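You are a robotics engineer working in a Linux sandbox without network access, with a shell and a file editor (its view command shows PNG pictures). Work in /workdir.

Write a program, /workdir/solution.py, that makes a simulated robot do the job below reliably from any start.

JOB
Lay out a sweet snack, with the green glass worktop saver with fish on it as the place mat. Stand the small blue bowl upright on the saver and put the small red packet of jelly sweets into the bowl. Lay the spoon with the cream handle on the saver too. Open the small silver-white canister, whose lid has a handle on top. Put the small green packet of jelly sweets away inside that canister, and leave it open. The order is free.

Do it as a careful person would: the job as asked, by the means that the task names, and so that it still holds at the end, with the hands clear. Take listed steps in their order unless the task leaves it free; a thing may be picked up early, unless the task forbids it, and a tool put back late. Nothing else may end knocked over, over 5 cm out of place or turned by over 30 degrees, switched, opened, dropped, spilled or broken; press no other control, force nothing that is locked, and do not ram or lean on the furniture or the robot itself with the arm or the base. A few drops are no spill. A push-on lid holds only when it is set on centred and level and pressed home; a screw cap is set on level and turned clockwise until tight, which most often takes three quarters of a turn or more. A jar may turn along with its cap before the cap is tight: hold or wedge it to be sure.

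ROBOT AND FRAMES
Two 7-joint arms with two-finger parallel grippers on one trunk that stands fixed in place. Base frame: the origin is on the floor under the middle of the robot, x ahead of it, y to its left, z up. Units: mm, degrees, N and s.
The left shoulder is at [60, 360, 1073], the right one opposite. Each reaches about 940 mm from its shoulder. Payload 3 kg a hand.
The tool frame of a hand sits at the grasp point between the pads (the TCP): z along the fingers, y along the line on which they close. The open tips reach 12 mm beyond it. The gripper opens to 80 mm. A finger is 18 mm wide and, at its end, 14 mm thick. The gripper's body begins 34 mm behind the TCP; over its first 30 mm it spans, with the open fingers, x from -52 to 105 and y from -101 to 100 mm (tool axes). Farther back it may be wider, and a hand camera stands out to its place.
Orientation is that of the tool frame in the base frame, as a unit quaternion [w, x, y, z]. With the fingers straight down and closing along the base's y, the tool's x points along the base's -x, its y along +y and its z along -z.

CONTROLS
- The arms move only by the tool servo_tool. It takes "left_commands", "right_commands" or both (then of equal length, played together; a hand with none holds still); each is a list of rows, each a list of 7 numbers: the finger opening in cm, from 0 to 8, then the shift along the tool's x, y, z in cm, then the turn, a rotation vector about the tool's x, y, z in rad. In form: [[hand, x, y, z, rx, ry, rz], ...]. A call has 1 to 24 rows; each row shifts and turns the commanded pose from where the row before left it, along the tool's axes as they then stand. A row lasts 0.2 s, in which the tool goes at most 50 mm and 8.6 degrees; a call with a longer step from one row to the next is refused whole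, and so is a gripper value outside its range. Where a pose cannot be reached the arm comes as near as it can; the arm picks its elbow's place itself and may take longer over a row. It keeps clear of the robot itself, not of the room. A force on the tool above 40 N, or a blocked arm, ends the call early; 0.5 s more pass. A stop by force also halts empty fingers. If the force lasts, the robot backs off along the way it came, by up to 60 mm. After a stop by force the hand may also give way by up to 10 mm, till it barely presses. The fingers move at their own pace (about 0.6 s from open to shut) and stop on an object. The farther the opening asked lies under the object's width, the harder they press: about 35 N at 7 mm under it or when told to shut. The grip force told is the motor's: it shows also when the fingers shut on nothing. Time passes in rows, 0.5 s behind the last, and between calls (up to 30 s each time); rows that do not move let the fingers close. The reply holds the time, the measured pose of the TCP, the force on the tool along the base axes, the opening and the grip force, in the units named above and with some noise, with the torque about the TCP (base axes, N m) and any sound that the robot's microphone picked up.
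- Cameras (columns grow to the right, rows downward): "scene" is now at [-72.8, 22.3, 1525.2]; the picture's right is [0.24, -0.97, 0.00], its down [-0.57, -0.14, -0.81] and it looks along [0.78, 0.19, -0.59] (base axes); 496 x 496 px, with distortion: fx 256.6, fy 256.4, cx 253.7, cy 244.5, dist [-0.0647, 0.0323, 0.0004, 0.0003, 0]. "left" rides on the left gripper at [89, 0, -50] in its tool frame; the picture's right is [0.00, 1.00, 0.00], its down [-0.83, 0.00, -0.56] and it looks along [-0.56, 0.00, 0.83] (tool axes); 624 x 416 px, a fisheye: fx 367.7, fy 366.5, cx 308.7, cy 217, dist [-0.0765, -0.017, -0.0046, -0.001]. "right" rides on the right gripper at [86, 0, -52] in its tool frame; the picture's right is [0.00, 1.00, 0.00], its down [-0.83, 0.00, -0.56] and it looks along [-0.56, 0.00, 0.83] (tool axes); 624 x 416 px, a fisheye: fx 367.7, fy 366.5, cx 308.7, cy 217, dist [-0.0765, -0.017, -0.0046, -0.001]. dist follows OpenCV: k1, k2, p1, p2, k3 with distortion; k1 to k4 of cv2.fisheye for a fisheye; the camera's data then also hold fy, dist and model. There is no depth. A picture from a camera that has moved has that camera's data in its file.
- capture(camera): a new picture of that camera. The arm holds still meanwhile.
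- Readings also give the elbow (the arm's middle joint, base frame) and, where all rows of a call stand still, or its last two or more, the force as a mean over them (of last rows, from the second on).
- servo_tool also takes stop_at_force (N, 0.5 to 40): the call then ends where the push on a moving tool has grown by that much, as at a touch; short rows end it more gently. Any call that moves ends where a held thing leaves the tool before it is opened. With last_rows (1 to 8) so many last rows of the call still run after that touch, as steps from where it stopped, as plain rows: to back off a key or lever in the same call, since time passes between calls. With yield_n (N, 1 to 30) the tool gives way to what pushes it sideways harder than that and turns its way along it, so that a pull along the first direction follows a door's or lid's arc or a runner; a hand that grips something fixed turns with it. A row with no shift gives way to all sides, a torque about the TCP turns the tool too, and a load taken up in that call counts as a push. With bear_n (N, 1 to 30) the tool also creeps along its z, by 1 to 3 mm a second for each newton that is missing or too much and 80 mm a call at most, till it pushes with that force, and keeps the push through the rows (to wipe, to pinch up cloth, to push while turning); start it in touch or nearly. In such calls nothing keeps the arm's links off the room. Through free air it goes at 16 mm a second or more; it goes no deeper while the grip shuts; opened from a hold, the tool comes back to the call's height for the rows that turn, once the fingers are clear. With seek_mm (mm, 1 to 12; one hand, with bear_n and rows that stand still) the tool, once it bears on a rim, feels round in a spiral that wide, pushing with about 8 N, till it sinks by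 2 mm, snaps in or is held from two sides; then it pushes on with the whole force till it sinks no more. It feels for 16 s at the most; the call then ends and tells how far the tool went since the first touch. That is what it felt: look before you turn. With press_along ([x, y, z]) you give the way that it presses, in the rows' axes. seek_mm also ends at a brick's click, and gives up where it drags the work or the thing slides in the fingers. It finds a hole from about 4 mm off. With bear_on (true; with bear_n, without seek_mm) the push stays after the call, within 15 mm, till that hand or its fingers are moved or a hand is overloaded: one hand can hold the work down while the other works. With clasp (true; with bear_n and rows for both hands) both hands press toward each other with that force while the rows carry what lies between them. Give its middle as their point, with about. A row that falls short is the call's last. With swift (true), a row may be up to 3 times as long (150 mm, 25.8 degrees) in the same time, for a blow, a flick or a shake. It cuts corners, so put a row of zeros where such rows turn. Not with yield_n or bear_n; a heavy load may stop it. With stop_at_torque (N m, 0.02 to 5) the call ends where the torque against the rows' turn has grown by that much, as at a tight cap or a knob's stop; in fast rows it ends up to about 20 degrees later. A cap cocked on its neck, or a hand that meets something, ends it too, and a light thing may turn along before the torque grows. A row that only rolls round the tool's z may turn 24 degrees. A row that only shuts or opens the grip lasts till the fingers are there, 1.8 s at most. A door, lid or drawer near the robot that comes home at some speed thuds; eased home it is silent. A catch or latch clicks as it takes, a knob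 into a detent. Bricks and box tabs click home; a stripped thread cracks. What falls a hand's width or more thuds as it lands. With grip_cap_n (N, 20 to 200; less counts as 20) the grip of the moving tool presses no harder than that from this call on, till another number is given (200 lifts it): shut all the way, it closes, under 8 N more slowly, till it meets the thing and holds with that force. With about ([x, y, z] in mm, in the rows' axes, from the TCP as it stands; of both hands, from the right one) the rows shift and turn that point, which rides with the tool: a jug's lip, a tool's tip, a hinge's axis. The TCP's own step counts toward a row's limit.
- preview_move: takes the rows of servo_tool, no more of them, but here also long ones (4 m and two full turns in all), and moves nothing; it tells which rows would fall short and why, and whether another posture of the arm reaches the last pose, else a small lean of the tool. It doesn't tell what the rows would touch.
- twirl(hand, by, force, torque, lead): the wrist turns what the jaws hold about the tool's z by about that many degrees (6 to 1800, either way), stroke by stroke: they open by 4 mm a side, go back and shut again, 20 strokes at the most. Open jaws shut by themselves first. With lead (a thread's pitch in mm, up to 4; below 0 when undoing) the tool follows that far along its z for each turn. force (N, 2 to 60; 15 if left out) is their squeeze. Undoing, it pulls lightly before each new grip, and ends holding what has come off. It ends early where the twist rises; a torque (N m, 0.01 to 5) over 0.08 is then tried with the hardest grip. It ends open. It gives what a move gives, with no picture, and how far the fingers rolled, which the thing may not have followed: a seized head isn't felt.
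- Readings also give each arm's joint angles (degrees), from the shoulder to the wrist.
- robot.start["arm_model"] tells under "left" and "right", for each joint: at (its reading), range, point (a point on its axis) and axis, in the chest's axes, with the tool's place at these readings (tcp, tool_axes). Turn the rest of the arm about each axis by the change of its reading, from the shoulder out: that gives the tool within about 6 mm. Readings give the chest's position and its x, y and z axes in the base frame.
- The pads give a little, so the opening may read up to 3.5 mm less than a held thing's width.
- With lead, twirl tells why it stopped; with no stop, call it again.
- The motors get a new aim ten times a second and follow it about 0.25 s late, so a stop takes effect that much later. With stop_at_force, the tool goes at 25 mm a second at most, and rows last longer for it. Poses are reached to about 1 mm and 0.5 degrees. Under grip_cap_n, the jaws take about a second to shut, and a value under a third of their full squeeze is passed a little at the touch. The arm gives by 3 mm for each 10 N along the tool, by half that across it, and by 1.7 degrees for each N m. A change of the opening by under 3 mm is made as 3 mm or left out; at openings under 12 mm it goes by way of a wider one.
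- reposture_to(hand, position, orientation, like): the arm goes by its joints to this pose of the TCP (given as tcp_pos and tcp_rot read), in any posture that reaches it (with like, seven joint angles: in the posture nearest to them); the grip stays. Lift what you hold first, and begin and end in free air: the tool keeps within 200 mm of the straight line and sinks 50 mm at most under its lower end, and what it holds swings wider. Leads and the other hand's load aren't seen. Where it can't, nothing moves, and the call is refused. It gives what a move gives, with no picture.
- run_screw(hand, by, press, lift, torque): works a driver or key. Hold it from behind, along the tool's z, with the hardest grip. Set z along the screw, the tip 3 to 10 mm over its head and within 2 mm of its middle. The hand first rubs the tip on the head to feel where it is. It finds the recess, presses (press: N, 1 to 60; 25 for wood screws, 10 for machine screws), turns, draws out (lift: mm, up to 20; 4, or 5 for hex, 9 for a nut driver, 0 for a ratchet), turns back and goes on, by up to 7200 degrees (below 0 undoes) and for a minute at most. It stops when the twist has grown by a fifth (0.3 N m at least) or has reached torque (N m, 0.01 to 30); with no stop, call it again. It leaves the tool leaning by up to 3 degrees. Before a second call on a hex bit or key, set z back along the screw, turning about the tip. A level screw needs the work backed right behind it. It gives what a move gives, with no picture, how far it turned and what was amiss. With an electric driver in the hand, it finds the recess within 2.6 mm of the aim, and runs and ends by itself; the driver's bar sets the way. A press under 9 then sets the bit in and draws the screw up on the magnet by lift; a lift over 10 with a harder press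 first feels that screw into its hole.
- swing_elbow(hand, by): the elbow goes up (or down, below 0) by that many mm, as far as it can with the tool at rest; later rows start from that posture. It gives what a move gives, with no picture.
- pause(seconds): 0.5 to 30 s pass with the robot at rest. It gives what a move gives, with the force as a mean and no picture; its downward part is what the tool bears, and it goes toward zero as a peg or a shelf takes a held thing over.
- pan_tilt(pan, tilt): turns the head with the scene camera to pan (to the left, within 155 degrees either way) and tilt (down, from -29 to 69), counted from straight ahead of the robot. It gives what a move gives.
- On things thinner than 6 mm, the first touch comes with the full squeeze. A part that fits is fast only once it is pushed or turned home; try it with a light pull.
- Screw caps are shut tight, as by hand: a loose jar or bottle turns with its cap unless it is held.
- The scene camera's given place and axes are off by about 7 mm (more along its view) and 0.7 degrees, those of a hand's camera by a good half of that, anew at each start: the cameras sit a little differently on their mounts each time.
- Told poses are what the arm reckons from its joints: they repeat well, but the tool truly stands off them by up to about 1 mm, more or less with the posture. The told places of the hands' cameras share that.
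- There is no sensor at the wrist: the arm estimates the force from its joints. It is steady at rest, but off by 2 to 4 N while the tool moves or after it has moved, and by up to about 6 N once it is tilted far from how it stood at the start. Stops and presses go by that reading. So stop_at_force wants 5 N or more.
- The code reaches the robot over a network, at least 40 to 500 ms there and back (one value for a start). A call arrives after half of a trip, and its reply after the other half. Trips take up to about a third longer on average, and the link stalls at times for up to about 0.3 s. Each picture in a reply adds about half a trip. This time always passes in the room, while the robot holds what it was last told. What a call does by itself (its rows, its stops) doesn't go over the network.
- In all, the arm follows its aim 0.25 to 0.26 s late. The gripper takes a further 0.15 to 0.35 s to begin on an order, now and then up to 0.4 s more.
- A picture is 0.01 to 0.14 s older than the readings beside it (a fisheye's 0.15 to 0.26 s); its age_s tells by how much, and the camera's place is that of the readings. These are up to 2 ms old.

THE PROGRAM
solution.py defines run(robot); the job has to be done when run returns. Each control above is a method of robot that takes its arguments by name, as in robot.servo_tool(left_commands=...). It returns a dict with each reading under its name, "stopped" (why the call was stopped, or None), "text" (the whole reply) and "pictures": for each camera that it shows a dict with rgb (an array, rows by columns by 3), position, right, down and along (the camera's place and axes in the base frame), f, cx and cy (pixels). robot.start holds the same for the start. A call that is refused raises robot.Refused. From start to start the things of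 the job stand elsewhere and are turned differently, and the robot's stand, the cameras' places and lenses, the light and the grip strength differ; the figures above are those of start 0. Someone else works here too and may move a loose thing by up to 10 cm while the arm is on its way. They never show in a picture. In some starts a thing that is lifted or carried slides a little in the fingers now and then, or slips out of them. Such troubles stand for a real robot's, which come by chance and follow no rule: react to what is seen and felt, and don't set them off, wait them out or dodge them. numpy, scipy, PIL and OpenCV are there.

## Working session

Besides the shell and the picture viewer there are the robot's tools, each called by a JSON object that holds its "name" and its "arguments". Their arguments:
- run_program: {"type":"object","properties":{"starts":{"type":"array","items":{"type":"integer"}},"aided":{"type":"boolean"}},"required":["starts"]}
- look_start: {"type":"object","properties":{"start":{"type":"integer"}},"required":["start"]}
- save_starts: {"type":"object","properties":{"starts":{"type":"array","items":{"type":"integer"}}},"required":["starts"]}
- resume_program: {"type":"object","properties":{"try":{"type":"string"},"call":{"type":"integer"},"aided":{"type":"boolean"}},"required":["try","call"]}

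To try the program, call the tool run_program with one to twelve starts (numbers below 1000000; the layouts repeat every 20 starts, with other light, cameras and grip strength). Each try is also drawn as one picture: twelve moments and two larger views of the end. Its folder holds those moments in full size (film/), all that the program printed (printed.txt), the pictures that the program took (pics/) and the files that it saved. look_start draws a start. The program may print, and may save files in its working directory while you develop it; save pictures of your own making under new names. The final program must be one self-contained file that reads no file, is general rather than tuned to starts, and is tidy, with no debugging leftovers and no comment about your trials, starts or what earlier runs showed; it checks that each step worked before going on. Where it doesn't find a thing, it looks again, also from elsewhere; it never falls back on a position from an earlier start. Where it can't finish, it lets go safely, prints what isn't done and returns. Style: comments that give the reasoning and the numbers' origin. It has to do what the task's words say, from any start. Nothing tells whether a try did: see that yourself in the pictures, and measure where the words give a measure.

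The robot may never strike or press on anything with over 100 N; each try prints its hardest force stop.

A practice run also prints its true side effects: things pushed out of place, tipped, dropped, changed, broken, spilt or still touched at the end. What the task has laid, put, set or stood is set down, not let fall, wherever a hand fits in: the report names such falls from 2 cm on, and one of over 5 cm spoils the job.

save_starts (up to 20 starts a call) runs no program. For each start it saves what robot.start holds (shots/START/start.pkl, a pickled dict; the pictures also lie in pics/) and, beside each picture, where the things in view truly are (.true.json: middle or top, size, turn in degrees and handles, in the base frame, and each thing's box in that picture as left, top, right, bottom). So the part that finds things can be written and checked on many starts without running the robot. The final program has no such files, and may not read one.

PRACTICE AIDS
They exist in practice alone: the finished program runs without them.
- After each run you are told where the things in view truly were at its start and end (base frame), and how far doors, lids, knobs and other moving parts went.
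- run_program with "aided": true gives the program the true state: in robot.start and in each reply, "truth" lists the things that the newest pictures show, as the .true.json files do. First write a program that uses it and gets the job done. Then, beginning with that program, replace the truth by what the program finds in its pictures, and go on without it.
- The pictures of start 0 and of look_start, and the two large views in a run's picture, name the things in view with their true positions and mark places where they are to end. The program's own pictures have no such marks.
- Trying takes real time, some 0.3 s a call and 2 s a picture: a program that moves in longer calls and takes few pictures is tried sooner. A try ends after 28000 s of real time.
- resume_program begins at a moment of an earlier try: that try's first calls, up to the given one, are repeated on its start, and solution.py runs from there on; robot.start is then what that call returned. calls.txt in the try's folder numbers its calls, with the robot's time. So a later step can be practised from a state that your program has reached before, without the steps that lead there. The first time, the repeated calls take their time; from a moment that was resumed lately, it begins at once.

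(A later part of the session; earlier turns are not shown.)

```bash
cd /workdir && cat src/d_plan.py
```

```text
# ---------------------------------------------------------------- planning

Grasps = namedtuple("Grasps", "poses costs width opening")
Places = namedtuple("Places", "hovers poses costs vessel")
Move = namedtuple("Move", "cost arm hover pose")

HOVER = 90.0          # so far behind a grasp, the hand's camera has the thing in its middle
POISED = 50.0         # within this of that pose, its picture is exact enough to grasp by
RETREAT = 70.0        # draws the fingers clear of anything they have let go
GROUND = ("worktop", "counter", "saver")


def gaps(obstacles, arm, poses, skin):
    """Clearance of each obstacle from the arm and the points on its tool, at each pose."""
    points, limbs = carried(skin, poses), arm.limbs(poses)
    out = []
    for solid in obstacles.values():
        gap = solid.distance(limbs).min(-1) - arm.LIMB
        near = solid.distance(poses[..., :3]) < length(skin).max() + 40
        if near.any():
            gap[near] = np.minimum(gap[near], solid.distance(points[near]).min(-1))
        out.append(gap)
    return np.stack(out, -1)


def ranked(obstacles, arm, hovers, poses, costs, close, stages, loaded=False):
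    """The moves that are in reach and clear, best first.

    Each stage is (from, to, points on the tool).  The ground and the things named in `close` may
    come within 1.5 mm.  The rest is known less well: it must stay 7 mm off and should stay 25.
    A move that is under way may use up a reserve, or a closer look would often overturn it.
    """
    near = np.array([name in GROUND or name in close for name in obstacles])
    ends = [shifted(poses, up=25)] + [end for stage in stages for end in stage[:2]]
    strain = np.max([arm.strain(end) for end in ends], 0)
    hovers, poses = arm.unwound(hovers), arm.unwound(poses)
    under_way = (arm.miss(hovers) < POISED) | loaded
    # Less turning is better, and a move that the hand is already poised for is worth keeping.
    costs = costs + 25 * strain ** 2 + 0.04 * length(hovers[:, 3:] - arm.pose[3:]) + 15 * np.tanh(arm.miss(hovers) / 60)
    lowest = carried(np.vstack([part.corners() for part in HAND_PARTS]), poses)[..., 2].min(1)
    order = np.argsort(costs)
    order = order[((strain < 0.94 + 0.14 * under_way) & (lowest > TOP + 1.5))[order]]
    waiting = []
    while len(order):
        batch, order = order[:12], order[12:]
        gap = np.min([gaps(obstacles, arm, np.linspace(start[batch], end[batch], 4), skin).min(0)
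                      for start, end, skin in stages], 0)
        for i, tight, wide in zip(batch, gap[:, near].min(1), gap[:, ~near].min(1)):
            if tight > 1.5 and wide > 7 - 3 * under_way[i]:
                heapq.heappush(waiting, (costs[i] + 1.5 * max(25 - wide, 0) + 3 * max(5 - tight, 0), i))
        while waiting and (not len(order) or waiting[0][0] <= costs[order[0]]):
            cost, i = heapq.heappop(waiting)
            yield Move(cost, arm, hovers[i], poses[i])


def leaves_freely(obstacles, arm, leg, skin):
    """Whether a leg that starts in a tight spot touches nothing on its way out."""
    gap = gaps(obstacles, arm, leg, skin)
    return (gap >= np.minimum(gap[0] - 1.5, 1.5)).all()


def touching(things, name):
    """A thing itself and what it lies on."""
    skin = things[name].skin()
    return [key for key, solid in things.items() if solid.distance(skin).min() < 2 and solid.top < TOP + 50] + [name]


def pickings(things, name, arm, grasps):
    hovers = shifted(grasps.poses, back=HOVER)
    # The outlines of lid and spoon are wider than knob and handle, and would seem in their own way.
    obstacles = without(things, name) if name in ("lid", "spoon") else things
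    stages = [(hovers, grasps.poses, hand_skin(grasps.opening))]
    return ranked(obstacles, arm, hovers, grasps.poses, grasps.costs, touching(things, name), stages)


def release_opening(width, places):
    """In a vessel the fingers have room to open by just 4 mm a side."""
    return min(round(width) + (8 if places.vessel else 26), 80)


def placings(others, arm, load, width, places):
    hand = hand_skin(release_opening(width, places))
    stages = [(places.hovers, shifted(places.poses, up=4), np.vstack([hand, load.skin()])),
              (shifted(places.poses, up=2), shifted(places.poses, back=RETREAT), hand)]
    return ranked(others, arm, places.hovers, places.poses, places.costs, [places.vessel], stages, load is arm.load)


def as_held(thing, pose):
    """The thing in the tool frame, once the closing jaws have turned it square and centred it."""
    load = thing.into(pose)
    if not load.rounded:
        across = load.axes[:, np.abs(load.axes[1]).argmax()]
        load.axes = swing(across, (0, across[1], 0)) @ load.axes
    if load.wall is None:
        load.centre[1] = 0
    return load


def transfer(things, name, arms, grasps_of, places_for, among=8):
    """The best of the first few grasps after which the thing can also be put down, or None."""
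    grasps, others = grasps_of(things[name]), without(things, name)
    picks = heapq.merge(*(pickings(things, name, arm, grasps) for arm in arms), key=lambda move: move.cost)
    puts = {}

    def whole_cost(pick):
        arm, load = pick.arm, as_held(things[name], pick.pose)
        hold = (arm, *(load.centre / 4).round(), *(10 * load.axes[:, 2]).round())     # many grasps hold it alike
        if hold not in puts and len(puts) < 40:
            puts[hold] = next(placings(others, arm, load, grasps.width, places_for(others, load)), None)
        lift = arm.drawn_in(line(pick.pose, shifted(pick.pose, up=160)))
        skin = np.vstack([hand_skin(round(grasps.width)), load.skin()])
        if puts.get(hold) and leaves_freely(others, arm, lift, skin):
            return pick.cost + puts[hold].cost
        return None

    priced = ((whole_cost(pick), pick) for pick in islice(picks, 150))
    feasible = islice((pair for pair in priced if pair[0] is not None), among)
    return min(feasible, key=lambda pair: pair[0], default=(None, None))[1]


def route(things, arm, goal):
    """Legs of the lowest clear way to a pose: up, across and down.  Low, so that a slip is harmless."""
    goal = arm.unwound(goal)
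    obstacles, skin = without(things, arm.holding), arm.skin()
    margin = np.array([12 if name in GROUND else 18 for name in obstacles])
    for height in np.arange(min(arm.pose[2], goal[2]), 1330, 12):
        ends = [shifted(end, up=max(height - end[2], 0)) for end in (arm.pose, goal)]
        rise, cross, sink = (arm.drawn_in(line(a, b)) for a, b in zip([arm.pose, *ends], [*ends, goal]))
        clear = not obstacles or ((gaps(obstacles, arm, cross, skin) > margin).all()
                                  and all(leaves_freely(obstacles, arm, leg, skin) for leg in (rise, sink[::-1])))
        if clear and arm.strain(cross).max() < 1.4:
            return [leg for leg in (rise, cross, sink) if length(leg[-1] - leg[0]) > 0.1]
    raise Setback(f"there is no clear way for the {arm.side} arm")


# Grasps.  Their costs are in mm of clearance that one would give up for a handier grasp.

def pinches(points, yaw, tilt, floor):
    """Poses at these points, raised where a fingertip's edge would come within 2 mm of the floor."""
    lean = np.radians(tilt)
    height = np.maximum(points[:, 2], floor + 2 + 12 * np.cos(lean) + 9 * np.abs(np.sin(lean)))
    return np.column_stack([points[:, :2], height, yaw, tilt, 0 * yaw])


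def spoon_grasps(spoon):
    """By the handle, best near the middle of the spoon, where it balances."""
    out, flip, skew, tilt = grid((22, 36, 50, 64), (0, 180), (0, -12, 12), (0, 12, 24, 36, 48, -12))
    points = spoon.centre - out[:, None] * spoon.axes[:, 0]
    poses = pinches(points, spoon.yaw + flip + skew, tilt, spoon.foot)
    return Grasps(poses, 0.5 * out + abs(skew) + 0.4 * abs(tilt) + 6 * (tilt < 0), HANDLE[1], 30)


def bowl_grasps(bowl):
    """By the near rim, 9 mm down, with the pads as slanted as the wall so that it stays level."""
    side, flip = grid(np.arange(-70, 71, 7), (-1, 1))
    points = bowl.centre - 69 * toward(side) + (0, 0, BOWL[2] / 2 - 9)
    poses = np.column_stack([points, side + 90 * flip, 0 * side, -BOWL_FLARE * flip])
    return Grasps(poses, 0.15 * abs(side), 6.5, 36)


def lid_grasps(lid):
    yaw, tilt = grid(np.arange(0, 360, 10), (0, 10, 20, 28, 35, 42))
    points = lid.centre - 3 * np.sin(np.radians(tilt))[:, None] * toward(yaw)     # the pads' middle is 3 mm ahead
    return Grasps(pinches(points, yaw, tilt, lid.foot + LID_DOME), 0.4 * tilt, 20.0, 50)


def packet_grasps(packet, width, tilts, slides, depth):
    """Across the given width, `depth` under the top and slid toward the hand's back.

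    Skewed grasps get past a neighbour, and the closing jaws turn the packet square.
    """
    ahead = packet.yaw + (90 if packet.size[0] == width else 0)
    slide, flip, skew, tilt = grid(slides, (0, 180), (0, -8, 8, -16, 16, -22, 22), tilts)
    points = packet.centre - slide[:, None] * toward(ahead + flip) + (0, 0, packet.size[2] / 2 - depth)
    poses = pinches(points, ahead + flip + skew, tilt, packet.foot)
    costs = 0.4 * abs(slide - slides[0]) + 1.5 * abs(skew) + 0.5 * abs(tilt - tilts[0]) + 6 * (tilt < 0)
    return Grasps(poses, costs, width, min(round(width) + 30, 80))


def broad(packet):
    """The greatest width that fits the jaws, as the packet lies."""
    return PACKET[1] if PACKET[1] in packet.size[:2] else PACKET[2]


def level_grasps(packet):
    return packet_grasps(packet, broad(packet), (0, 12, 24, 36, 48, -12), (0, 10, -10, 20, -20, 30, -30), 9)


def tipping_grasps(packet):
    """Tilted by about 45 degrees, so that the hand is tilted no more than that after a quarter turn."""
    return packet_grasps(packet, broad(packet), (45, 40, 50), (20, 26, 14), 12)


def top_grasps(packet):
    """An upright packet by its thin side and just under its top, to reach deep into the canister."""
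    return packet_grasps(packet, PACKET[2], (0, 8, 16, 22, 28, 34, 40), (0, 8), 3)


def adapted(grasps_of, failed, thing):
    """The same grasps, leaning as the thing does, and dearer where one like them came to nothing."""
    lean = swing(UP, thing.axes[:, 2])
    poses, costs, width, opening = grasps_of(thing.moved(thing.centre, lean.T @ thing.axes))
    poses = pose_of(thing.centre + (poses[:, :3] - thing.centre) @ lean.T, lean @ tool_axes(poses))
    alike = ((length(poses[:, :3] - pose[:3]) < 40) & (length(wrap(poses[:, 3:] - pose[3:])) < 20) for pose in failed)
    return Grasps(poses, costs + 20 * sum(alike), width, opening)


def presses(thing):
    """Poses with the lowest edge of the shut fingertips on the back of a packet or a handle."""
    leans = np.array([(0, 0), (10, 0), (-10, 0), (20, 0), (0, 10), (0, -10), (0, 18), (0, -18)])
    spots = (-25, -40, -55) if thing.size[0] == SPOON[0] else (0, -15, 15)
    spot, yaw, lean = grid(spots, np.arange(0, 360, 15), range(len(leans)))
    poses = np.column_stack([np.zeros((len(yaw), 3)), yaw, leans[lean.astype(int)]])
    tips = carried(np.column_stack(grid((-9, 9), (-15, 15), [12])), poses)
    lowest = tips[..., 2:] < tips[..., 2:].min(1, keepdims=True) + 0.1
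    back = thing.upper_face().centre + spot[:, None] * thing.axes[:, 0]
    poses[:, :3] = back + 2 * UP - (tips * lowest).sum(1) / lowest.sum(1)
    return poses, 0.4 * abs(spot - spots[0]) + length(poses[:, 4:])


def sliding(things, name, arms, grasps_of):
    """How to slide a hemmed-in thing to where it can be grasped: the move and the shift, or None."""
    thing, skin = things[name], things[name].skin()
    around = [solid for key, solid in things.items() if key != name and solid.top > thing.foot + 1]
    way, reach = grid(np.arange(0, 360, 20), (35, 60, 90, 120))
    shifts = reach[:, None] * toward(way)
    paths = skin + np.linspace(0 * shifts, shifts, 7)[:, :, None]
    clear = things["worktop"].inset(paths[-1]).min(1) > 15
    for solid in around:
        gap = solid.distance(paths).min(-1)
        clear &= (gap > np.minimum(gap[0] - 0.5, 12)).all(0)
    room = np.min([solid.distance(thing.centre + shifts + (0, 0, 30)) for solid in around], 0)
    order = np.argsort(0.4 * reach - np.minimum(room, 125))
    poses, costs = presses(thing)
    hovers, shut, close = shifted(poses, back=HOVER), hand_skin(0), touching(things, name)
    for shift in shifts[order[clear[order]]][:12]:
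        after = {**things, name: thing.moved(thing.centre + shift, thing.axes)}
        if any(next(pickings(after, name, arm, grasps_of(after[name])), None) for arm in arms):
            stages = [(hovers, poses, shut), (poses, poses + (*shift, 0, 0, 0), shut)]
            moves = [next(ranked(things, arm, hovers, poses, costs, close, stages), None) for arm in arms]
            if any(moves):
                return min(filter(None, moves), key=lambda move: move.cost), shift
    return None


# Places for a load, which is given in the tool frame.

def poses_over(load, spots, yaw, lean=0.0):
    """Poses that hold the load level, but for `lean`, with its foot on each spot."""
    x, y, z = load.axes[:, 2]
    poses = np.zeros((len(spots), 6))
    poses[:, 3], poses[:, 4], poses[:, 5] = yaw, np.degrees(np.arcsin(x)) + lean, np.degrees(np.arctan2(-y, -z))
    corners = carried(load.corners(), poses)
    poses[:, :3] = spots - np.column_stack([corners[..., :2].mean(1), corners[..., 2].min(1)])
    return poses


def on_saver(things, load, home):
    """Well inside the saver's edge and near `home` (in the saver's axes); long things square with it."""
    saver = things["saver"].moved(things["saver"].centre, turn(2, wrap(2 * things["saver"].yaw) / 2))     # x ahead
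    x, y, yaw = grid(np.arange(-60, 61, 20), np.arange(-120, 161, 20), np.arange(0, 360, 15))
    spots = saver.centre + np.column_stack([x, y, 0 * x + SAVER[2] / 2]) @ saver.axes.T
    poses = poses_over(load, spots, saver.yaw + yaw)
    costs = 0.25 * np.hypot(x - home[0], y - home[1])
    if not load.rounded:
        askew = np.abs(wrap(heading(tool_axes(poses) @ load.axes[:, 0]) - saver.yaw))
        costs += 0.3 * np.minimum(askew, 180 - askew) + 0.06 * askew
    inside = saver.inset(carried(load.corners(), poses)).min(1) > 22
    return Places(shifted(poses[inside], up=25), poses[inside], costs[inside], None)


def in_bowl(things, load):
    bowl = things["bowl"]
    yaw, = grid(np.arange(0, 360, 10))
    spots = np.tile([*bowl.centre[:2], bowl.foot + BOWL_SEAT + 3], (len(yaw), 1))
    poses = poses_over(load, spots, yaw)
    return Places(shifted(poses, up=BOWL[2] - BOWL_SEAT + 20), poses, 0 * yaw, "bowl")


def in_canister(things, load):
    """As deep as the hand's shell lets it go, for that is wider than the mouth.

    Where the canister is far off, the packet goes in leaning: the more tilt, the more reach.
    """
    canister = things["canister"]
    yaw, ahead, lean, spare = grid(np.arange(0, 360, 10), (0, -5, 5, 10), (0, 7, 14), (0, 4, 9))
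    spots = canister.centre + ahead[:, None] * toward(yaw)
    spots[:, 2] = RIM + 20
    hovers, poses = poses_over(load, spots, yaw, lean), poses_over(load, spots, yaw)
    poses[:, 2] -= carried(SHELL.corners(), poses)[..., 2].min(1) - (RIM + 3 + spare)
    return Places(hovers, poses, 0.3 * abs(ahead) + 0.5 * lean + 2 * spare, "canister")


def aside(things, load):
    """On the worktop, clear of its edges and its things, and toward its front middle.

    A packet is only set down for a while, so it may go on the saver as well.
    """
    near, right, _ = things["worktop"].corners().min(0)
    x, y, yaw = grid(near + np.arange(50, 380, 22), right + np.arange(50, 560, 22), np.arange(0, 360, 20))
    spots = np.column_stack([x, y, 0 * x + TOP])
    raised = (things["saver"].inset(spots) > 0) & (not load.rounded)
    spots[:, 2] += SAVER[2] * raised
    poses = poses_over(load, spots, yaw)
    outline = carried(load.corners(), poses)
    on_saver, off_saver = things["saver"].inset(outline).min(1) > 0, things["saver"].inset(outline).max(1) < -10
    free = np.where(raised, on_saver, off_saver) & (things["worktop"].inset(outline).min(1) > 18)
    room = np.min([-solid.inset(spots) for name, solid in things.items() if name not in GROUND and solid.foot < RIM], 0)
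    free &= room > load.size[:2].min() / 2 + 12
    costs = 0.08 * np.hypot(x - near - 130, y - right - 230) + 0.3 * np.maximum(120 - room, 0) + 10 * raised
    return Places(shifted(poses[free], up=25), poses[free], costs[free], None)


def tipped_aside(things, load):
    """The same, on that end of the load which points away from the hand."""
    return aside(things, load.footed(turn(1, 90) @ load.axes[:, 2]))
```

```bash
cd /workdir && cat src/e_job.py
```

```text
# ---------------------------------------------------------------- the job

Goal = namedtuple("Goal", "words needs met step")

# Tilted by 42 degrees and 370 mm up, above all that stands there, a hand's camera sees the
# worktop from its front edge to its back row.  These are places for it, by x and y.
LOOKOUTS = ((630, -90), (660, 280), (700, 60), (580, -230), (690, 430), (570, 140), (700, -140))
PARKED = (520, 470)


def lookout(arm, x, y):
    """The camera side faces outward, a little toward the middle of the last joint's range."""
    return np.array([x, y, TOP + 370, heading(np.array([x, y]) - arm.shoulder[:2]) / 2 + 12 * arm.sign, 42, 0])


class Job:
    def __init__(self, robot):
        self.robot = robot
        self.arms = [Arm(robot, "left"), Arm(robot, "right")]
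        self.active = self.arms[1]
        self.things = {}
        self.ranges = {}              # from how far each thing's place was measured
        self.fresh = set()            # things seen since there was last a reason to doubt their place
        self.lost = set()             # things that are not where they were last seen
        self.loose = set()            # things that a hand has taken up and not set down
        self.failed = []              # poses at which a grasp came to nothing
        self.steps = 0
        self.goals = (
            Goal("lay the spoon on the saver", ("saver", "spoon"),
                 partial(self.lies_on_saver, "spoon"), self.lay_spoon),
            Goal("stand the bowl on the saver", ("saver", "bowl"),
                 partial(self.lies_on_saver, "bowl"), self.stand_bowl),
            Goal("put the red packet into the bowl", ("bowl", "red packet"),
                 partial(self.is_in, "red packet", "bowl"), self.serve_red),
            Goal("put the green packet into the canister", ("green packet",),
                 partial(self.is_in, "green packet", "canister"), self.store_green),
            Goal("open the canister", (), partial(is_open, self.things), self.open_canister))

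    # Looking

    def look(self, arm):
        """Bring the things up to date from a new picture.  Gives those that it shows."""
        picture = self.robot.capture(camera=arm.side)["pictures"][arm.side]
        view = View(picture, arm.pose, arm.width, arm.camera_shift)
        if arm.holding:
            view.hide(arm.load.out_of(arm.pose))
        found = sightings(view, self.things, arm.holding, self.lost, self.loose - {arm.holding})
        for name, solid in found.items():
            distance = length(solid.centre - view.eye)
            # A view from farther off is less exact, by about 2 % of its range, so it only tells of moves.
            if distance < 1.2 * self.ranges.get(name, np.inf) or apart(solid, self.things[name]) > 6 + distance / 50:
                self.things[name], self.ranges[name] = solid, distance
        if "canister" in found and "lid" not in found and not is_open(self.things):
            del self.things["lid"]    # the mouth shows, so the lid is elsewhere
            self.ranges.pop("lid", None)
        self.fresh.update(found)
        self.lost -= self.fresh
        return found

    def look_from(self, x, y):
        """With the hand that is at work, unless the place is well over on the other's side."""
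        arm = self.active if self.active.sign * y > -130 else self.other(self.active)
        self.travel(arm, arm.drawn_in(lookout(arm, x, y)))
        arm.unwind()
        self.look(arm)

    def locate(self, name):
        """Make sure of where a thing is: look over its last place, then from every lookout."""
        if name in self.things and name not in self.fresh:
            x, y, _ = self.things[name].centre
            self.look_from(np.clip(x - 50, 600, 700), y)
        for x, y in LOOKOUTS:
            if name not in self.fresh:
                self.lost.add(name)
                self.look_from(x, y)
        if name not in self.fresh:
            raise Impasse(f"the {name} is nowhere to be seen")

    def forget(self, name):
        """A thing is about to be touched, after which only a new picture can tell its place."""
        del self.ranges[name]
        self.fresh.discard(name)

    # Moving things

    def other(self, arm):
        return self.arms[arm is self.arms[0]]

    def park(self, arm):
        pose = lookout(arm, PARKED[0], arm.sign * PARKED[1])
        if arm.miss(pose) > 30:
            arm.follow(route(self.things, arm, pose))

    def travel(self, arm, goal):
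        self.park(self.other(arm))
        self.active = arm
        arm.follow(route(self.things, arm, goal))

    def take(self, name, grasps_of, places_for):
        """Grasp a thing so that it can go to one of the places.  Gives the arm, or None if none can."""
        grasps_of = partial(adapted, grasps_of, self.failed)
        plan = transfer(self.things, name, self.arms, grasps_of, places_for)
        if plan is None:
            return None
        size, grasps = self.things[name].size, grasps_of(self.things[name])
        for _ in range(3):            # it may have been moved while the hand was on its way
            arm = plan.arm
            self.travel(arm, plan.hover)
            arm.grip(grasps.opening)
            self.fresh.discard(name)
            self.look(arm)
            self.locate(name)
            same_way_up = (self.things[name].size == size).all()
            plan = same_way_up and transfer(self.things, name, self.arms, grasps_of, places_for)
            if not plan:
                raise Setback(f"the {name} lies otherwise than it seemed")
            if plan.arm is arm and arm.miss(plan.hover) < POISED:
                break
        else:                         # close views make nothing of it, so the one from above has to do
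            arm = plan.arm
            self.travel(arm, plan.hover)
            arm.grip(grasps.opening)

        self.forget(name)
        arm.follow([line(arm.pose, shifted(plan.pose, back=HOVER / 2))])
        if arm.feel(plan.pose):
            arm.feel(plan.pose, step=2.0, force=8.0)       # a stop by noise does not come twice
        if arm.miss(plan.pose) < 7:
            arm.grip(0)
            if -5 < arm.width - grasps.width < 3.5 + grasps.width / 20:     # a packet may still sit askew
                arm.holding, arm.load = name, as_held(self.things[name], arm.pose)
                self.loose.add(name)
                return arm
        self.failed.append(plan.pose)
        arm.grip(grasps.opening)
        arm.follow([line(arm.pose, plan.hover)])
        raise Setback(f"the {arm.side} hand did not get hold of the {name}")

    def choose_place(self, arm, places_for, suits):
        """The best place for the load; one that `suits` the next step goes before the others."""
        others = without(self.things, arm.holding)
        places = places_for(others, arm.load)
        tried, enough = [], time.process_time() + 20
        for plan in islice(placings(others, arm, arm.load, arm.width, places), 600):
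            if tried and time.process_time() > enough:
                break
            if all(length(plan.pose - other.pose) > 35 for other in tried):
                if suits({**others, arm.holding: arm.load.out_of(plan.pose).footed(UP)}):
                    return plan, places
                tried.append(plan)
        if not tried:
            raise Setback(f"there is no room for the {arm.holding}")
        return tried[0], places

    def put(self, arm, places_for, suits=bool):
        name = arm.holding
        plan, places = self.choose_place(arm, places_for, suits)
        for _ in range(4):            # the place may have changed on the way, and so may the hold
            self.travel(arm, plan.hover)
            seen = self.look(arm)
            for back, up in ((70, 30), (110, 120)):       # from here the load hides less of the vessel
                if places.vessel and places.vessel not in seen:
                    self.travel(arm, arm.drawn_in(plan.hover + (*(up * UP - back * toward(plan.hover[3])), 0, 0, 0)))
                    seen = self.look(arm)
            if places.vessel and places.vessel not in seen:
                self.fresh.discard(places.vessel)
                raise Setback(f"the {places.vessel} is no longer there")
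            aimed = plan.hover
            plan, places = self.choose_place(arm, places_for, suits)
            if length(plan.hover[:2] - aimed[:2]) < 35:
                break
        else:
            raise Setback(f"the place for the {name} keeps changing")

        arm.follow([line(arm.pose, plan.hover)] if arm.miss(plan.hover) < 40 else route(self.things, arm, plan.hover))
        if places.vessel == "canister":       # the packet cannot be lowered till it touches
            goal, step, slack = plan.pose, 5.0, 8
        else:
            goal, step, slack = shifted(plan.pose, up=-14), 2.5, 20
        if arm.feel(goal, step, 5.0) and arm.pose[2] > plan.pose[2] + 5:
            arm.feel(goal, 2.0, 8.0)
        if arm.pose[2] > plan.pose[2] + slack:
            arm.follow([line(arm.pose, plan.hover)])
            raise Setback(f"the {name} met something on its way down")
        self.loose.discard(name)
        self.let_go(arm, release_opening(arm.width, places))

    def let_go(self, arm, opening):
        self.things[arm.holding], arm.holding = arm.load.out_of(arm.pose).footed(UP), None
        arm.grip(opening)
        clear = shifted(arm.pose, back=RETREAT)
        arm.feel(shifted(arm.pose, back=25), force=10.0)
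        arm.follow([line(arm.pose, clear)])

    def move(self, name, grasps_of, places_for, suits=bool):
        arm = self.take(name, grasps_of, places_for)
        if arm:
            self.put(arm, places_for, suits)
        return bool(arm)

    def bring(self, name, grasps_of, places_for, suits=bool):
        """Move a thing to its place or, where no hand can do that at once, to where one can."""
        handier = self.allows(name, grasps_of, places_for)
        any_grasps = level_grasps if name in PACKETS else grasps_of
        if self.move(name, grasps_of, places_for, suits):
            return
        if not self.move(name, any_grasps, aside, handier):
            self.slide_out(name, any_grasps)
        elif not handier(self.things):
            raise Impasse(f"there is no handy place for the {name}")

    def allows(self, name, grasps_of, places_for, gone=None):
        """A test of whether an arrangement of things allows that move, once `gone` is out of the way."""
        return lambda things: transfer(without(things, gone), name, self.arms, grasps_of, places_for, 1) is not None

    def slide_out(self, name, grasps_of):
        """Draw a low thing away from its neighbours with the shut fingertips on its back."""
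        plan = self.things[name].size[2] < 35 and sliding(self.things, name, self.arms, grasps_of)
        if not plan:
            raise Impasse(f"no hand can get at the {name}")
        arm = plan[0].arm
        self.travel(arm, plan[0].hover)
        arm.grip(0)
        self.fresh.discard(name)
        self.look(arm)
        plan = name in self.fresh and sliding(self.things, name, [arm], grasps_of)
        if not plan or arm.miss(plan[0].hover) > POISED:
            raise Setback(f"the {name} lies otherwise than it seemed")
        move, shift = plan
        self.forget(name)
        arm.follow([line(arm.pose, shifted(move.pose, back=25))])
        if arm.feel(shifted(move.pose, up=-8), 2.5, 5.0) and arm.miss(move.pose) < 8:
            down = -tool_axes(arm.pose)[2]
            arm.send(line(arm.pose, arm.pose + (*shift, 0, 0, 0), 6.0), bear_n=8, press_along=down.tolist())
        arm.follow([line(arm.pose, shifted(arm.pose, back=40))])

    def free_hands(self):
        """After a setback, set down what is still held: on a free spot, or else on what is below."""
        for arm in self.arms:
            for step in (lambda: self.put(arm, aside),
                         lambda: arm.feel(shifted(arm.pose, up=TOP - arm.pose[2])),
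                         lambda: self.let_go(arm, min(arm.width + 8, 80))):
                if arm.holding:
                    with suppress(Setback):
                        step()

    # The goals and the steps toward them

    def lies_on_saver(self, name):
        return name not in self.loose and self.things["saver"].inset(self.things[name].corners()).min() > 2

    def is_in(self, name, vessel):
        inner, outer = self.things[name], self.things[vessel]
        return apart(inner, outer) < 35 and inner.centre[2] < outer.top

    def lay_spoon(self):
        """First of all, since beside the bowl there would be little room for the hand."""
        self.bring("spoon", spoon_grasps, partial(on_saver, home=(0, 100)))

    def stand_bowl(self):
        self.bring("bowl", bowl_grasps, partial(on_saver, home=(-20, -60)))

    def serve_red(self):
        if not self.lies_on_saver("bowl"):        # once filled, it has no room inside for a finger
            raise Impasse("the bowl is not yet in its place")
        if self.things["red packet"].size[2] == PACKET[0]:        # on its end it would stick out
            self.bring("red packet", tipping_grasps, tipped_aside)
        else:
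            self.bring("red packet", level_grasps, in_bowl)

    def store_green(self):
        """Lying flat, the packet is as wide as the mouth, so it is first stood on its end."""
        if self.things["green packet"].size[2] < PACKET[0]:
            handy = self.allows("green packet", top_grasps, in_canister, gone="lid")
            self.bring("green packet", tipping_grasps, tipped_aside, handy)
        elif not is_open(self.things):
            self.open_canister(self.allows("green packet", top_grasps, in_canister))
        else:
            self.bring("green packet", top_grasps, in_canister)

    def open_canister(self, suits=bool):
        try:
            self.bring("lid", lid_grasps, aside, suits)
        finally:
            self.fresh.discard("canister")

    def work_at(self, goal):
        """Step toward a goal until a picture shows it met, or until it has failed too often."""
        for _ in range(10):
            try:
                for name in ("worktop", "canister", *goal.needs):     # the canister is tall enough to be hit
                    self.locate(name)
                if goal.met():
                    return True
                self.steps += 1
                goal.step()
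            except Setback as setback:
                print(f"Setback: {setback}.")
                self.free_hands()
                if isinstance(setback, Impasse):
                    break
        return False

    def do(self):
        """Gives the goals that are not met."""
        for x, y in LOOKOUTS[:2]:     # between them they show whatever could be in the way
            with suppress(Setback):
                self.look_from(x, y)
        for _ in range(4):            # done only when a fresh look at everything finds nothing to do
            self.steps = 0
            unmet = [goal for goal in self.goals if not self.work_at(goal)]
            if not self.steps:
                break
            self.fresh &= {"worktop"}
        for arm in self.arms:
            with suppress(Setback):   # the hands are clear even where they are
                self.park(arm)
        return unmet


def run(robot):
    unmet = Job(robot).do()
    for goal in unmet:
        print(f"Not done: {goal.words}.")
    if not unmet:
        print("The snack is laid out and the green packet is in the open canister.")
```

```bash
cd /workdir && cut -c1-220 runs/013_start25/printed.txt | head -150
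```

```text
 LOOK #4 r [ 630  -90 1280    1   42    0] cpu 0.9: corner [ 536. -324.] vs [533, -322] | saver -1,-3 -1d | bowl -2,-5 | spoon -3,-2 1d | red p -3,-3 -0d | green -2,-2 1d | lid -3,-3 | canis -3,-3 | bottl -2,-3 | jar at 
 LOOK #7 l [ 661  280 1280    8   42    0] cpu 0.8: saver 4,-3 0d | bowl 4,-2 | spoon 4,-2 -0d | green 5,-5 -1d | lid 6,-6 | canis 6,-6 | bottl 5,-2 | jar at [943 118 985]
 LOOK #10 l [ 642  -40 1015   -3    0    0] cpu 0.6: spoon -0,-2 1d | green 2,-1 -0d
TAKE spoon ('left', array([646.4, -39.8, 924.2,  -3.3,   0.3,   0. ]), 13.0) t 33.0
DROP spoon on green packet [687. -85. 964.] [ 712. -130.  925.]
Setback: dropped on purpose.
 LOOK #18 l [ 600  -38 1280   -6   42    0] cpu 1.9: saver 4,-4 -0d | bowl 2,-3 | spoon 3,-3 1d | red p 5,-6 -0d | green 4,-3 1d | bottl 3,-3 | jar at [942 119 985]
TAKE spoon None t 41.5
TAKE spoon None t 41.5
 LOOK #22 r [ 706  -75 1023  -90    0    0] cpu 1.1: green -1,3 1d
Setback: the spoon lies otherwise than it seemed.
 LOOK #24 r [ 633  -79 1280    1   42    0] cpu 1.6: saver -1,-5 -1d | bowl -3,-6 | spoon -3,-3 1d | red p -2,-3 -0d | green -2,-2 1d | lid -3,-2 | canis -3,-2 | bottl -2,-3 | jar at [934 116 985]
TAKE spoon None t 59.5
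TAKE spoon None t 59.5
 LOOK #26 r [ 701  -84 1023  -90  -10    0] cpu 0.5: green -0,8 1d
Setback: the spoon lies otherwise than it seemed.
 LOOK #28 r [ 626  -80 1280    1   42    0] cpu 1.0: saver 0,-4 -1d | bowl -2,-5 | spoon -3,-3 1d | red p -3,-4 -0d | green -2,-2 -0d | lid -2,-3 | canis -2,-3 | bottl -2,-3 | jar at [936 116 985]
TAKE spoon None t 72.2
TAKE spoon None t 72.2
 LOOK #30 r [ 717  -82 1023  -90  -10    0] cpu 0.7: green -1,4 2d
Setback: the spoon lies otherwise than it seemed.
 LOOK #32 r [ 628  -80 1280    1   42    0] cpu 1.8: saver -0,-4 -1d | bowl -3,-5 | spoon -3,-2 1d | red p -3,-3 -0d | green -2,-2 0d | lid -3,-2 | canis -3,-2 | bottl -2,-3 | jar at [936 116 985]
TAKE spoon None t 84.3
TAKE spoon None t 84.3
 LOOK #34 r [ 716  -71 1022  -90    0    0] cpu 1.3: green -1,5 1d
Setback: the spoon lies otherwise than it seemed.
 LOOK #36 r [ 627  -79 1281    1   42    0] cpu 0.9: saver -0,-4 -1d | bowl -3,-6 | spoon -3,-2 1d | red p -3,-3 -0d | green -2,-2 -0d | lid -3,-3 | canis -3,-3 | bottl -2,-3 | jar at [935 116 985]
TAKE spoon None t 96.9
TAKE spoon None t 96.9
 LOOK #38 r [ 702  -83 1023  -90  -10    0] cpu 0.5: green -1,8 1d
Setback: the spoon lies otherwise than it seemed.
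 LOOK #40 r [ 628  -79 1280    1   42    0] cpu 1.0: saver 0,-5 -1d | bowl -2,-6 | spoon -3,-3 0d | red p -3,-3 -0d | green -2,-2 0d | lid -3,-3 | canis -3,-3 | bottl -2,-3 | jar at [936 116 985]
TAKE spoon None t 108.3
TAKE spoon None t 108.3
 LOOK #42 r [ 716  -82 1023  -90  -10    0] cpu 0.9: green -0,7 1d
Setback: the spoon lies otherwise than it seemed.
 LOOK #44 r [ 626  -79 1280    1   42    0] cpu 0.9: saver -0,-5 -1d | bowl -3,-6 | spoon -3,-3 1d | red p -3,-3 -0d | green -2,-2 -0d | lid -3,-2 | canis -3,-2 | bottl -2,-3 | jar at [935 116 985]
TAKE spoon None t 120.8
TAKE spoon None t 120.8
 LOOK #46 r [ 716  -80 1023  -90  -10    0] cpu 0.5: 
Setback: the spoon lies otherwise than it seemed.
 LOOK #48 r [ 626  -80 1280    1   42    0] cpu 1.0: saver 0,-3 -1d | bowl -2,-6 | spoon -3,-3 1d | red p -2,-3 -0d | green -2,-2 0d | lid -2,-2 | canis -2,-2 | bottl -1,-3 | jar at [936 116 985]
TAKE spoon None t 132.6
TAKE spoon None t 132.6
 LOOK #50 r [ 718  -81 1024  -90  -10    0] cpu 0.5: 
Setback: the spoon lies otherwise than it seemed.
 LOOK #52 r [ 628  -80 1280    1   42    0] cpu 1.1: saver -0,-4 -1d | bowl -3,-6 | spoon -4,-3 0d | red p -3,-3 -0d | green -2,-2 0d | lid -3,-3 | canis -3,-3 | bottl -2,-3 | jar at [935 116 985]
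TAKE spoon None t 144.5
TAKE spoon None t 144.5
 LOOK #54 r [ 715  -80 1023  -90  -10    0] cpu 0.5: 
Setback: the spoon lies otherwise than it seemed.
 LOOK #58 l [ 762  239 1041   90    0  -21] cpu 0.3: bowl -1,3
TAKE bowl ('left', array([789.1, 242.9, 958. ,  89.8,   0. , -21.2]), 6.1) t 167.3
 LOOK #63 l [556 153 990 104   0 -21] cpu 0.2: HELD bowl [-1. -2.  1.] tilt []
   #65 t176 l rows 16 g p [555.8 154.3 964. ] q [ 98   6 -74 140 -20  23 -34] w 6.3 F [-0.1, 0.2, -1.3] stopped in row 12 (left hand): the force on the tool changed by as much as was asked; the commanded pose now l
PUT bowl left [555.8 154.3 964.  104.3   0.1 -21.4] foot 916.0 F [-0.1, 0.2, -1.3]
   #70 t188 REPOSTURE left q [  34  -18  -10  121  -30   41 -138] [599.3, 172.4, 1280.0] None
 LOOK #71 l [ 599  172 1280    2   42    0] cpu 0.9: saver 3,-2 0d | bowl 3,-1 | spoon 3,-2 -1d | red p 6,-9 -0d | green 5,-5 -0d | lid 7,-5 | canis 7,-5 | bottl 4,-2
 LOOK #75 r [ 745 -278 1013 -120   24    0] cpu 0.6: red p -1,-0 0d
TAKE red packet ('right', array([ 728.9, -306.5,  931.1, -119.8,   24. ,   -0. ]), 62.8) t 205.5
   #79 t207 r rows 20  p [ 728.5 -305.4  999.3] q [ -2  36  17  76 -28  86 -41] w 0.0 F [-1.7, 2.2, -2.1] stopped in row 5 (right hand): the held thing left the tool; the commanded pose is now the measured one
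Setback: the red packet slipped out of the right hand.
 LOOK #81 r [ 673 -314 1281  -10   42    0] cpu 2.6: bowl 3,-10 | red p -2,-2 -0d | green -1,0 0d | lid -2,-5 | canis -2,-5 | bottl at [752  59 931]
 LOOK #84 r [ 742 -275 1012 -114   24    0] cpu 2.2: red p -1,-0 -1d
TAKE red packet ('right', array([ 728.7, -306.8,  931.6, -114.4,   23.8,   -0.2]), 62.5) t 230.6
 LOOK #90 r [ 617  177 1015  -20   24    0] cpu 0.2: bowl 1,-1 | HELD red packet [1. 1. 0.] tilt [0]
   #92 t243 r rows 24 g p [614.2 175.7 988.2] q [ 26  46  34  72 -51  68 -90] w 62.5 F [-0.8, 2.3, -1.4] stopped in row 14 (right hand): the force on the tool changed by as much as was asked; the commanded pose now 
   #93 t247 r rows 21 g p [614.1 176.8 959.8] q [ 26  48  33  73 -52  65 -88] w 62.4 F [-0.9, 1.9, -0.1] stopped in row 18 (right hand): the force on the tool changed by as much as was asked; the commanded pose now 
PUT red packet right [614.1 176.8 959.8 -19.9  24.1  -0.1] foot 938.0 F [-0.9, 1.9, -0.1]
 LOOK #99 l [ 600  173 1280    3   42    0] cpu 1.1: saver 4,-3 -0d | bowl 4,-2 | spoon 4,-2 -2d | red p 5,-0,z-8 | green 6,-6 -0d | lid 7,-6 | canis 7,-6 | bottl 5,-3
 LOOK #104 r [ 710 -206  992 -270   45   -1] cpu 0.8: green 1,0 0d
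TAKE green packet ('right', array([ 710.2, -142.8,  927.9, -271.9,   44.5,    0.1]), 59.8) t 283.5
 LOOK #110 r [ 672 -229  990 -220  -45    0] cpu 0.2: HELD green packet [-0. -0. -1.] tilt [90]
   #112 t297 r rows 16 g p [ 671.9 -227.5  966.1] q [ 16  15   2 121 -72  40 114] w 59.8 F [-0.6, 1.2, -0.7] stopped in row 13 (right hand): the force on the tool changed by as much as was asked; the commanded pose now 
PUT green packet right [ 671.9 -227.5  966.1 -220.4  -45.7   -0.3] foot 909.5 F [-0.6, 1.2, -0.7]
 LOOK #118 r [ 624 -229 1280   -5   42    0] cpu 0.9: saver 1,1 -2d | bowl 0,-8 | spoon -2,-2 -1d | red p 1,-6,z-8 | green -2,-2 -1d | lid -3,-5 | canis -3,-5 | bottl at [751  60 931] | jar at [936 114 985]
 LOOK #121 r [ 846  -85 1147   20   35    0] cpu 0.7: bowl!! 23,-9 | spoon -5,-3 1d | red p 24,-7,z-8 | lid -0,-1 | canis -0,-1 | bottl 0,-2 | jar at [939 114 985]
TAKE lid ('right', array([ 898.3,  -64.2, 1073.3,   19.9,   35. ,    0.1]), 19.9) t 323.1
 LOOK #126 r [ 827 -230  979  -20   35    0] cpu 0.2: HELD lid [-1.  1.  0.] tilt [0]
   #128 t334 r rows 16 g p [ 828.2 -229.2  951.7] q [  29   39  -22   93  -16   21 -131] w 19.9 F [-0.4, 2.3, -1.0] stopped in row 13 (right hand): the force on the tool changed by as much as was asked; the commanded pos
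PUT lid right [ 828.2 -229.2  951.7  -20.    35.1   -0.1] foot 909.2 F [-0.4, 2.3, -1.0]
 LOOK #133 r [ 702  -64 1281    0   42    0] cpu 1.4: saver -1,-5 -1d | bowl 1,-2 | spoon -2,-1 -1d | red p 2,0,z-8 | green -1,-2 -1d | lid -2,-2 | canis -1,-2 | bottl -1,-2 | jar at [936 117 985]
 LOOK #136 r [ 700 -189 1067 -122   34    0] cpu 0.6: green -1,0 -1d | lid -2,-1
TAKE green packet ('right', array([ 673.1, -229.2,  992.7, -121.8,   34.1,    0.1]), 29.7) t 357.8
   #140 t360 r rows 24  p [ 672.5 -230.1 1091.7] q [ 39  35 -29  70  -8 102 -47] w 0.0 F [-0.9, 2.4, -2.6] stopped in row 6 (right hand): the held thing left the tool; the commanded pose is now the measured one
Setback: the green packet slipped out of the right hand.
 LOOK #142 r [ 623 -230 1280   -5   42    0] cpu 2.6: saver 1,1 -1d | bowl 1,-6 | spoon -2,-1 -1d | red p 2,-4,z-8 | green -1,-2 -90d | lid -3,-2 | canis -2,-2 | bottl at [751  61 931] | jar at [936 115 985]
 LOOK #145 r [ 696 -190 1066 -123   34    0] cpu 1.7: green -1,-0 -89d | lid -2,-1
TAKE green packet ('right', array([ 670.9, -231. ,  991.5, -122.2,   34. ,   -0. ]), 29.7) t 382.6
 LOOK #151 r [ 894  -66 1151   20   41    0] cpu 0.4: bowl!! 33,-24 | HELD green packet [1. 0. 0.] tilt [90] | canis 1,-1 | bottl 0,-2 | jar at [939 113 985]
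PUT green packet right [ 898.3  -64.  1031.5   19.7   34.4    0.2] foot 949.8 F [1.8, -0.5, 0.0]
 LOOK #158 r [ 700  -64 1280    0   42    0] cpu 0.8: saver -2,-6 -0d | bowl -0,-2 | spoon -3,-1 0d | red p 1,0,z-8 | green -2,-2,z22 | lid -3,-2 | canis -3,-1 | bottl -2,-2 | jar at [935 117 985]
 LOOK #160 r [ 700  -65 1280    1   42    0] cpu 0.7: saver -1,-7 -0d | bowl 0,-2 | spoon -3,-2 0d | red p 1,-0,z-8 | green -2,-3,z22 | lid -3,-2 | canis -3,-2 | bottl -2,-2 | jar at [935 116 985]
 LOOK #164 l [ 679  -80 1014   11   12    0] cpu 0.7: spoon 1,-2 1d | bottl 1,-3
TAKE spoon ('left', array([702.2, -74.7, 926.1,  10.6,  12.2,   0. ]), 13.0) t 438.8
   #168 t441 l rows 6  p [ 701.9  -74.8 1009.6] q [  37   41   -2   70   -9   61 -130] w 0.0 F [0.6, -0.3, 0.1] stopped in row 6 (left hand): the held thing left the tool; the commanded pose is now the measured one
Setback: the spoon slipped out of the left hand.
 LOOK #170 l [ 631  -78 1280   -7   42    0] cpu 1.1: saver 4,-6 -0d | bowl 3,-5 | spoon 3,-3 0d | red p 4,-3,z-8 | green 3,-2,z22 | lid 4,-3 | canis 2,-1 | bottl 3,-3 | jar at [941 119 985]
 LOOK #173 l [ 694  -82 1014    7   12    0] cpu 0.7: spoon 1,-2 0d | bottl 2,-7
TAKE spoon ('left', array([712. , -79.2, 926.7,   7.3,  11.9,  -0.3]), 13.0) t 471.6
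 LOOK #180 l [624 369 957 180  12   0] cpu 0.2: HELD spoon [-0. -0.  9.] tilt []
   #182 t489 l rows 16 g p [626.  368.8 935.3] q [ 30  22 -34 112  13  62 -10] w 12.8 F [0.6, -0.5, 1.7] stopped in row 11 (left hand): the force on the tool changed by as much as was asked; the commanded pose now l
PUT spoon left [626.  368.8 935.3 179.7  11.9  -0.3] foot 918.5 F [0.6, -0.5, 1.7]
 LOOK #187 l [ 601  370 1280   13   42   -1] cpu 0.5: saver 4,-1 0d | bowl 5,-2 | spoon 5,-1 1d | red p 6,-0,z-8 | green 9,-5,z22 | canis 8,-4 | bottl at [759  63 931] | jar at [946 118 985]
 LOOK #189 l [ 699  -64 1279   -5   42    1] cpu 0.4: saver 3,-7 -0d | red p 6,-0,z-8 | green 2,-2,z22 | lid 4,-4 | canis 1,-1 | bottl 3,-3 | jar at [941 118 985]
 LOOK #191 l [ 604  368 1279   13   42    0] cpu 0.5: saver 4,-1 0d | bowl 5,-3 | spoon 6,-2 1d | red p 6,-1,z-8 | green 9,-5,z22 | canis 8,-4 | bottl at [758  63 931] | jar at [945 117 985]
The snack is laid out and the green packet is in the open canister.
END t 510.5 cpu 109.160494673
```

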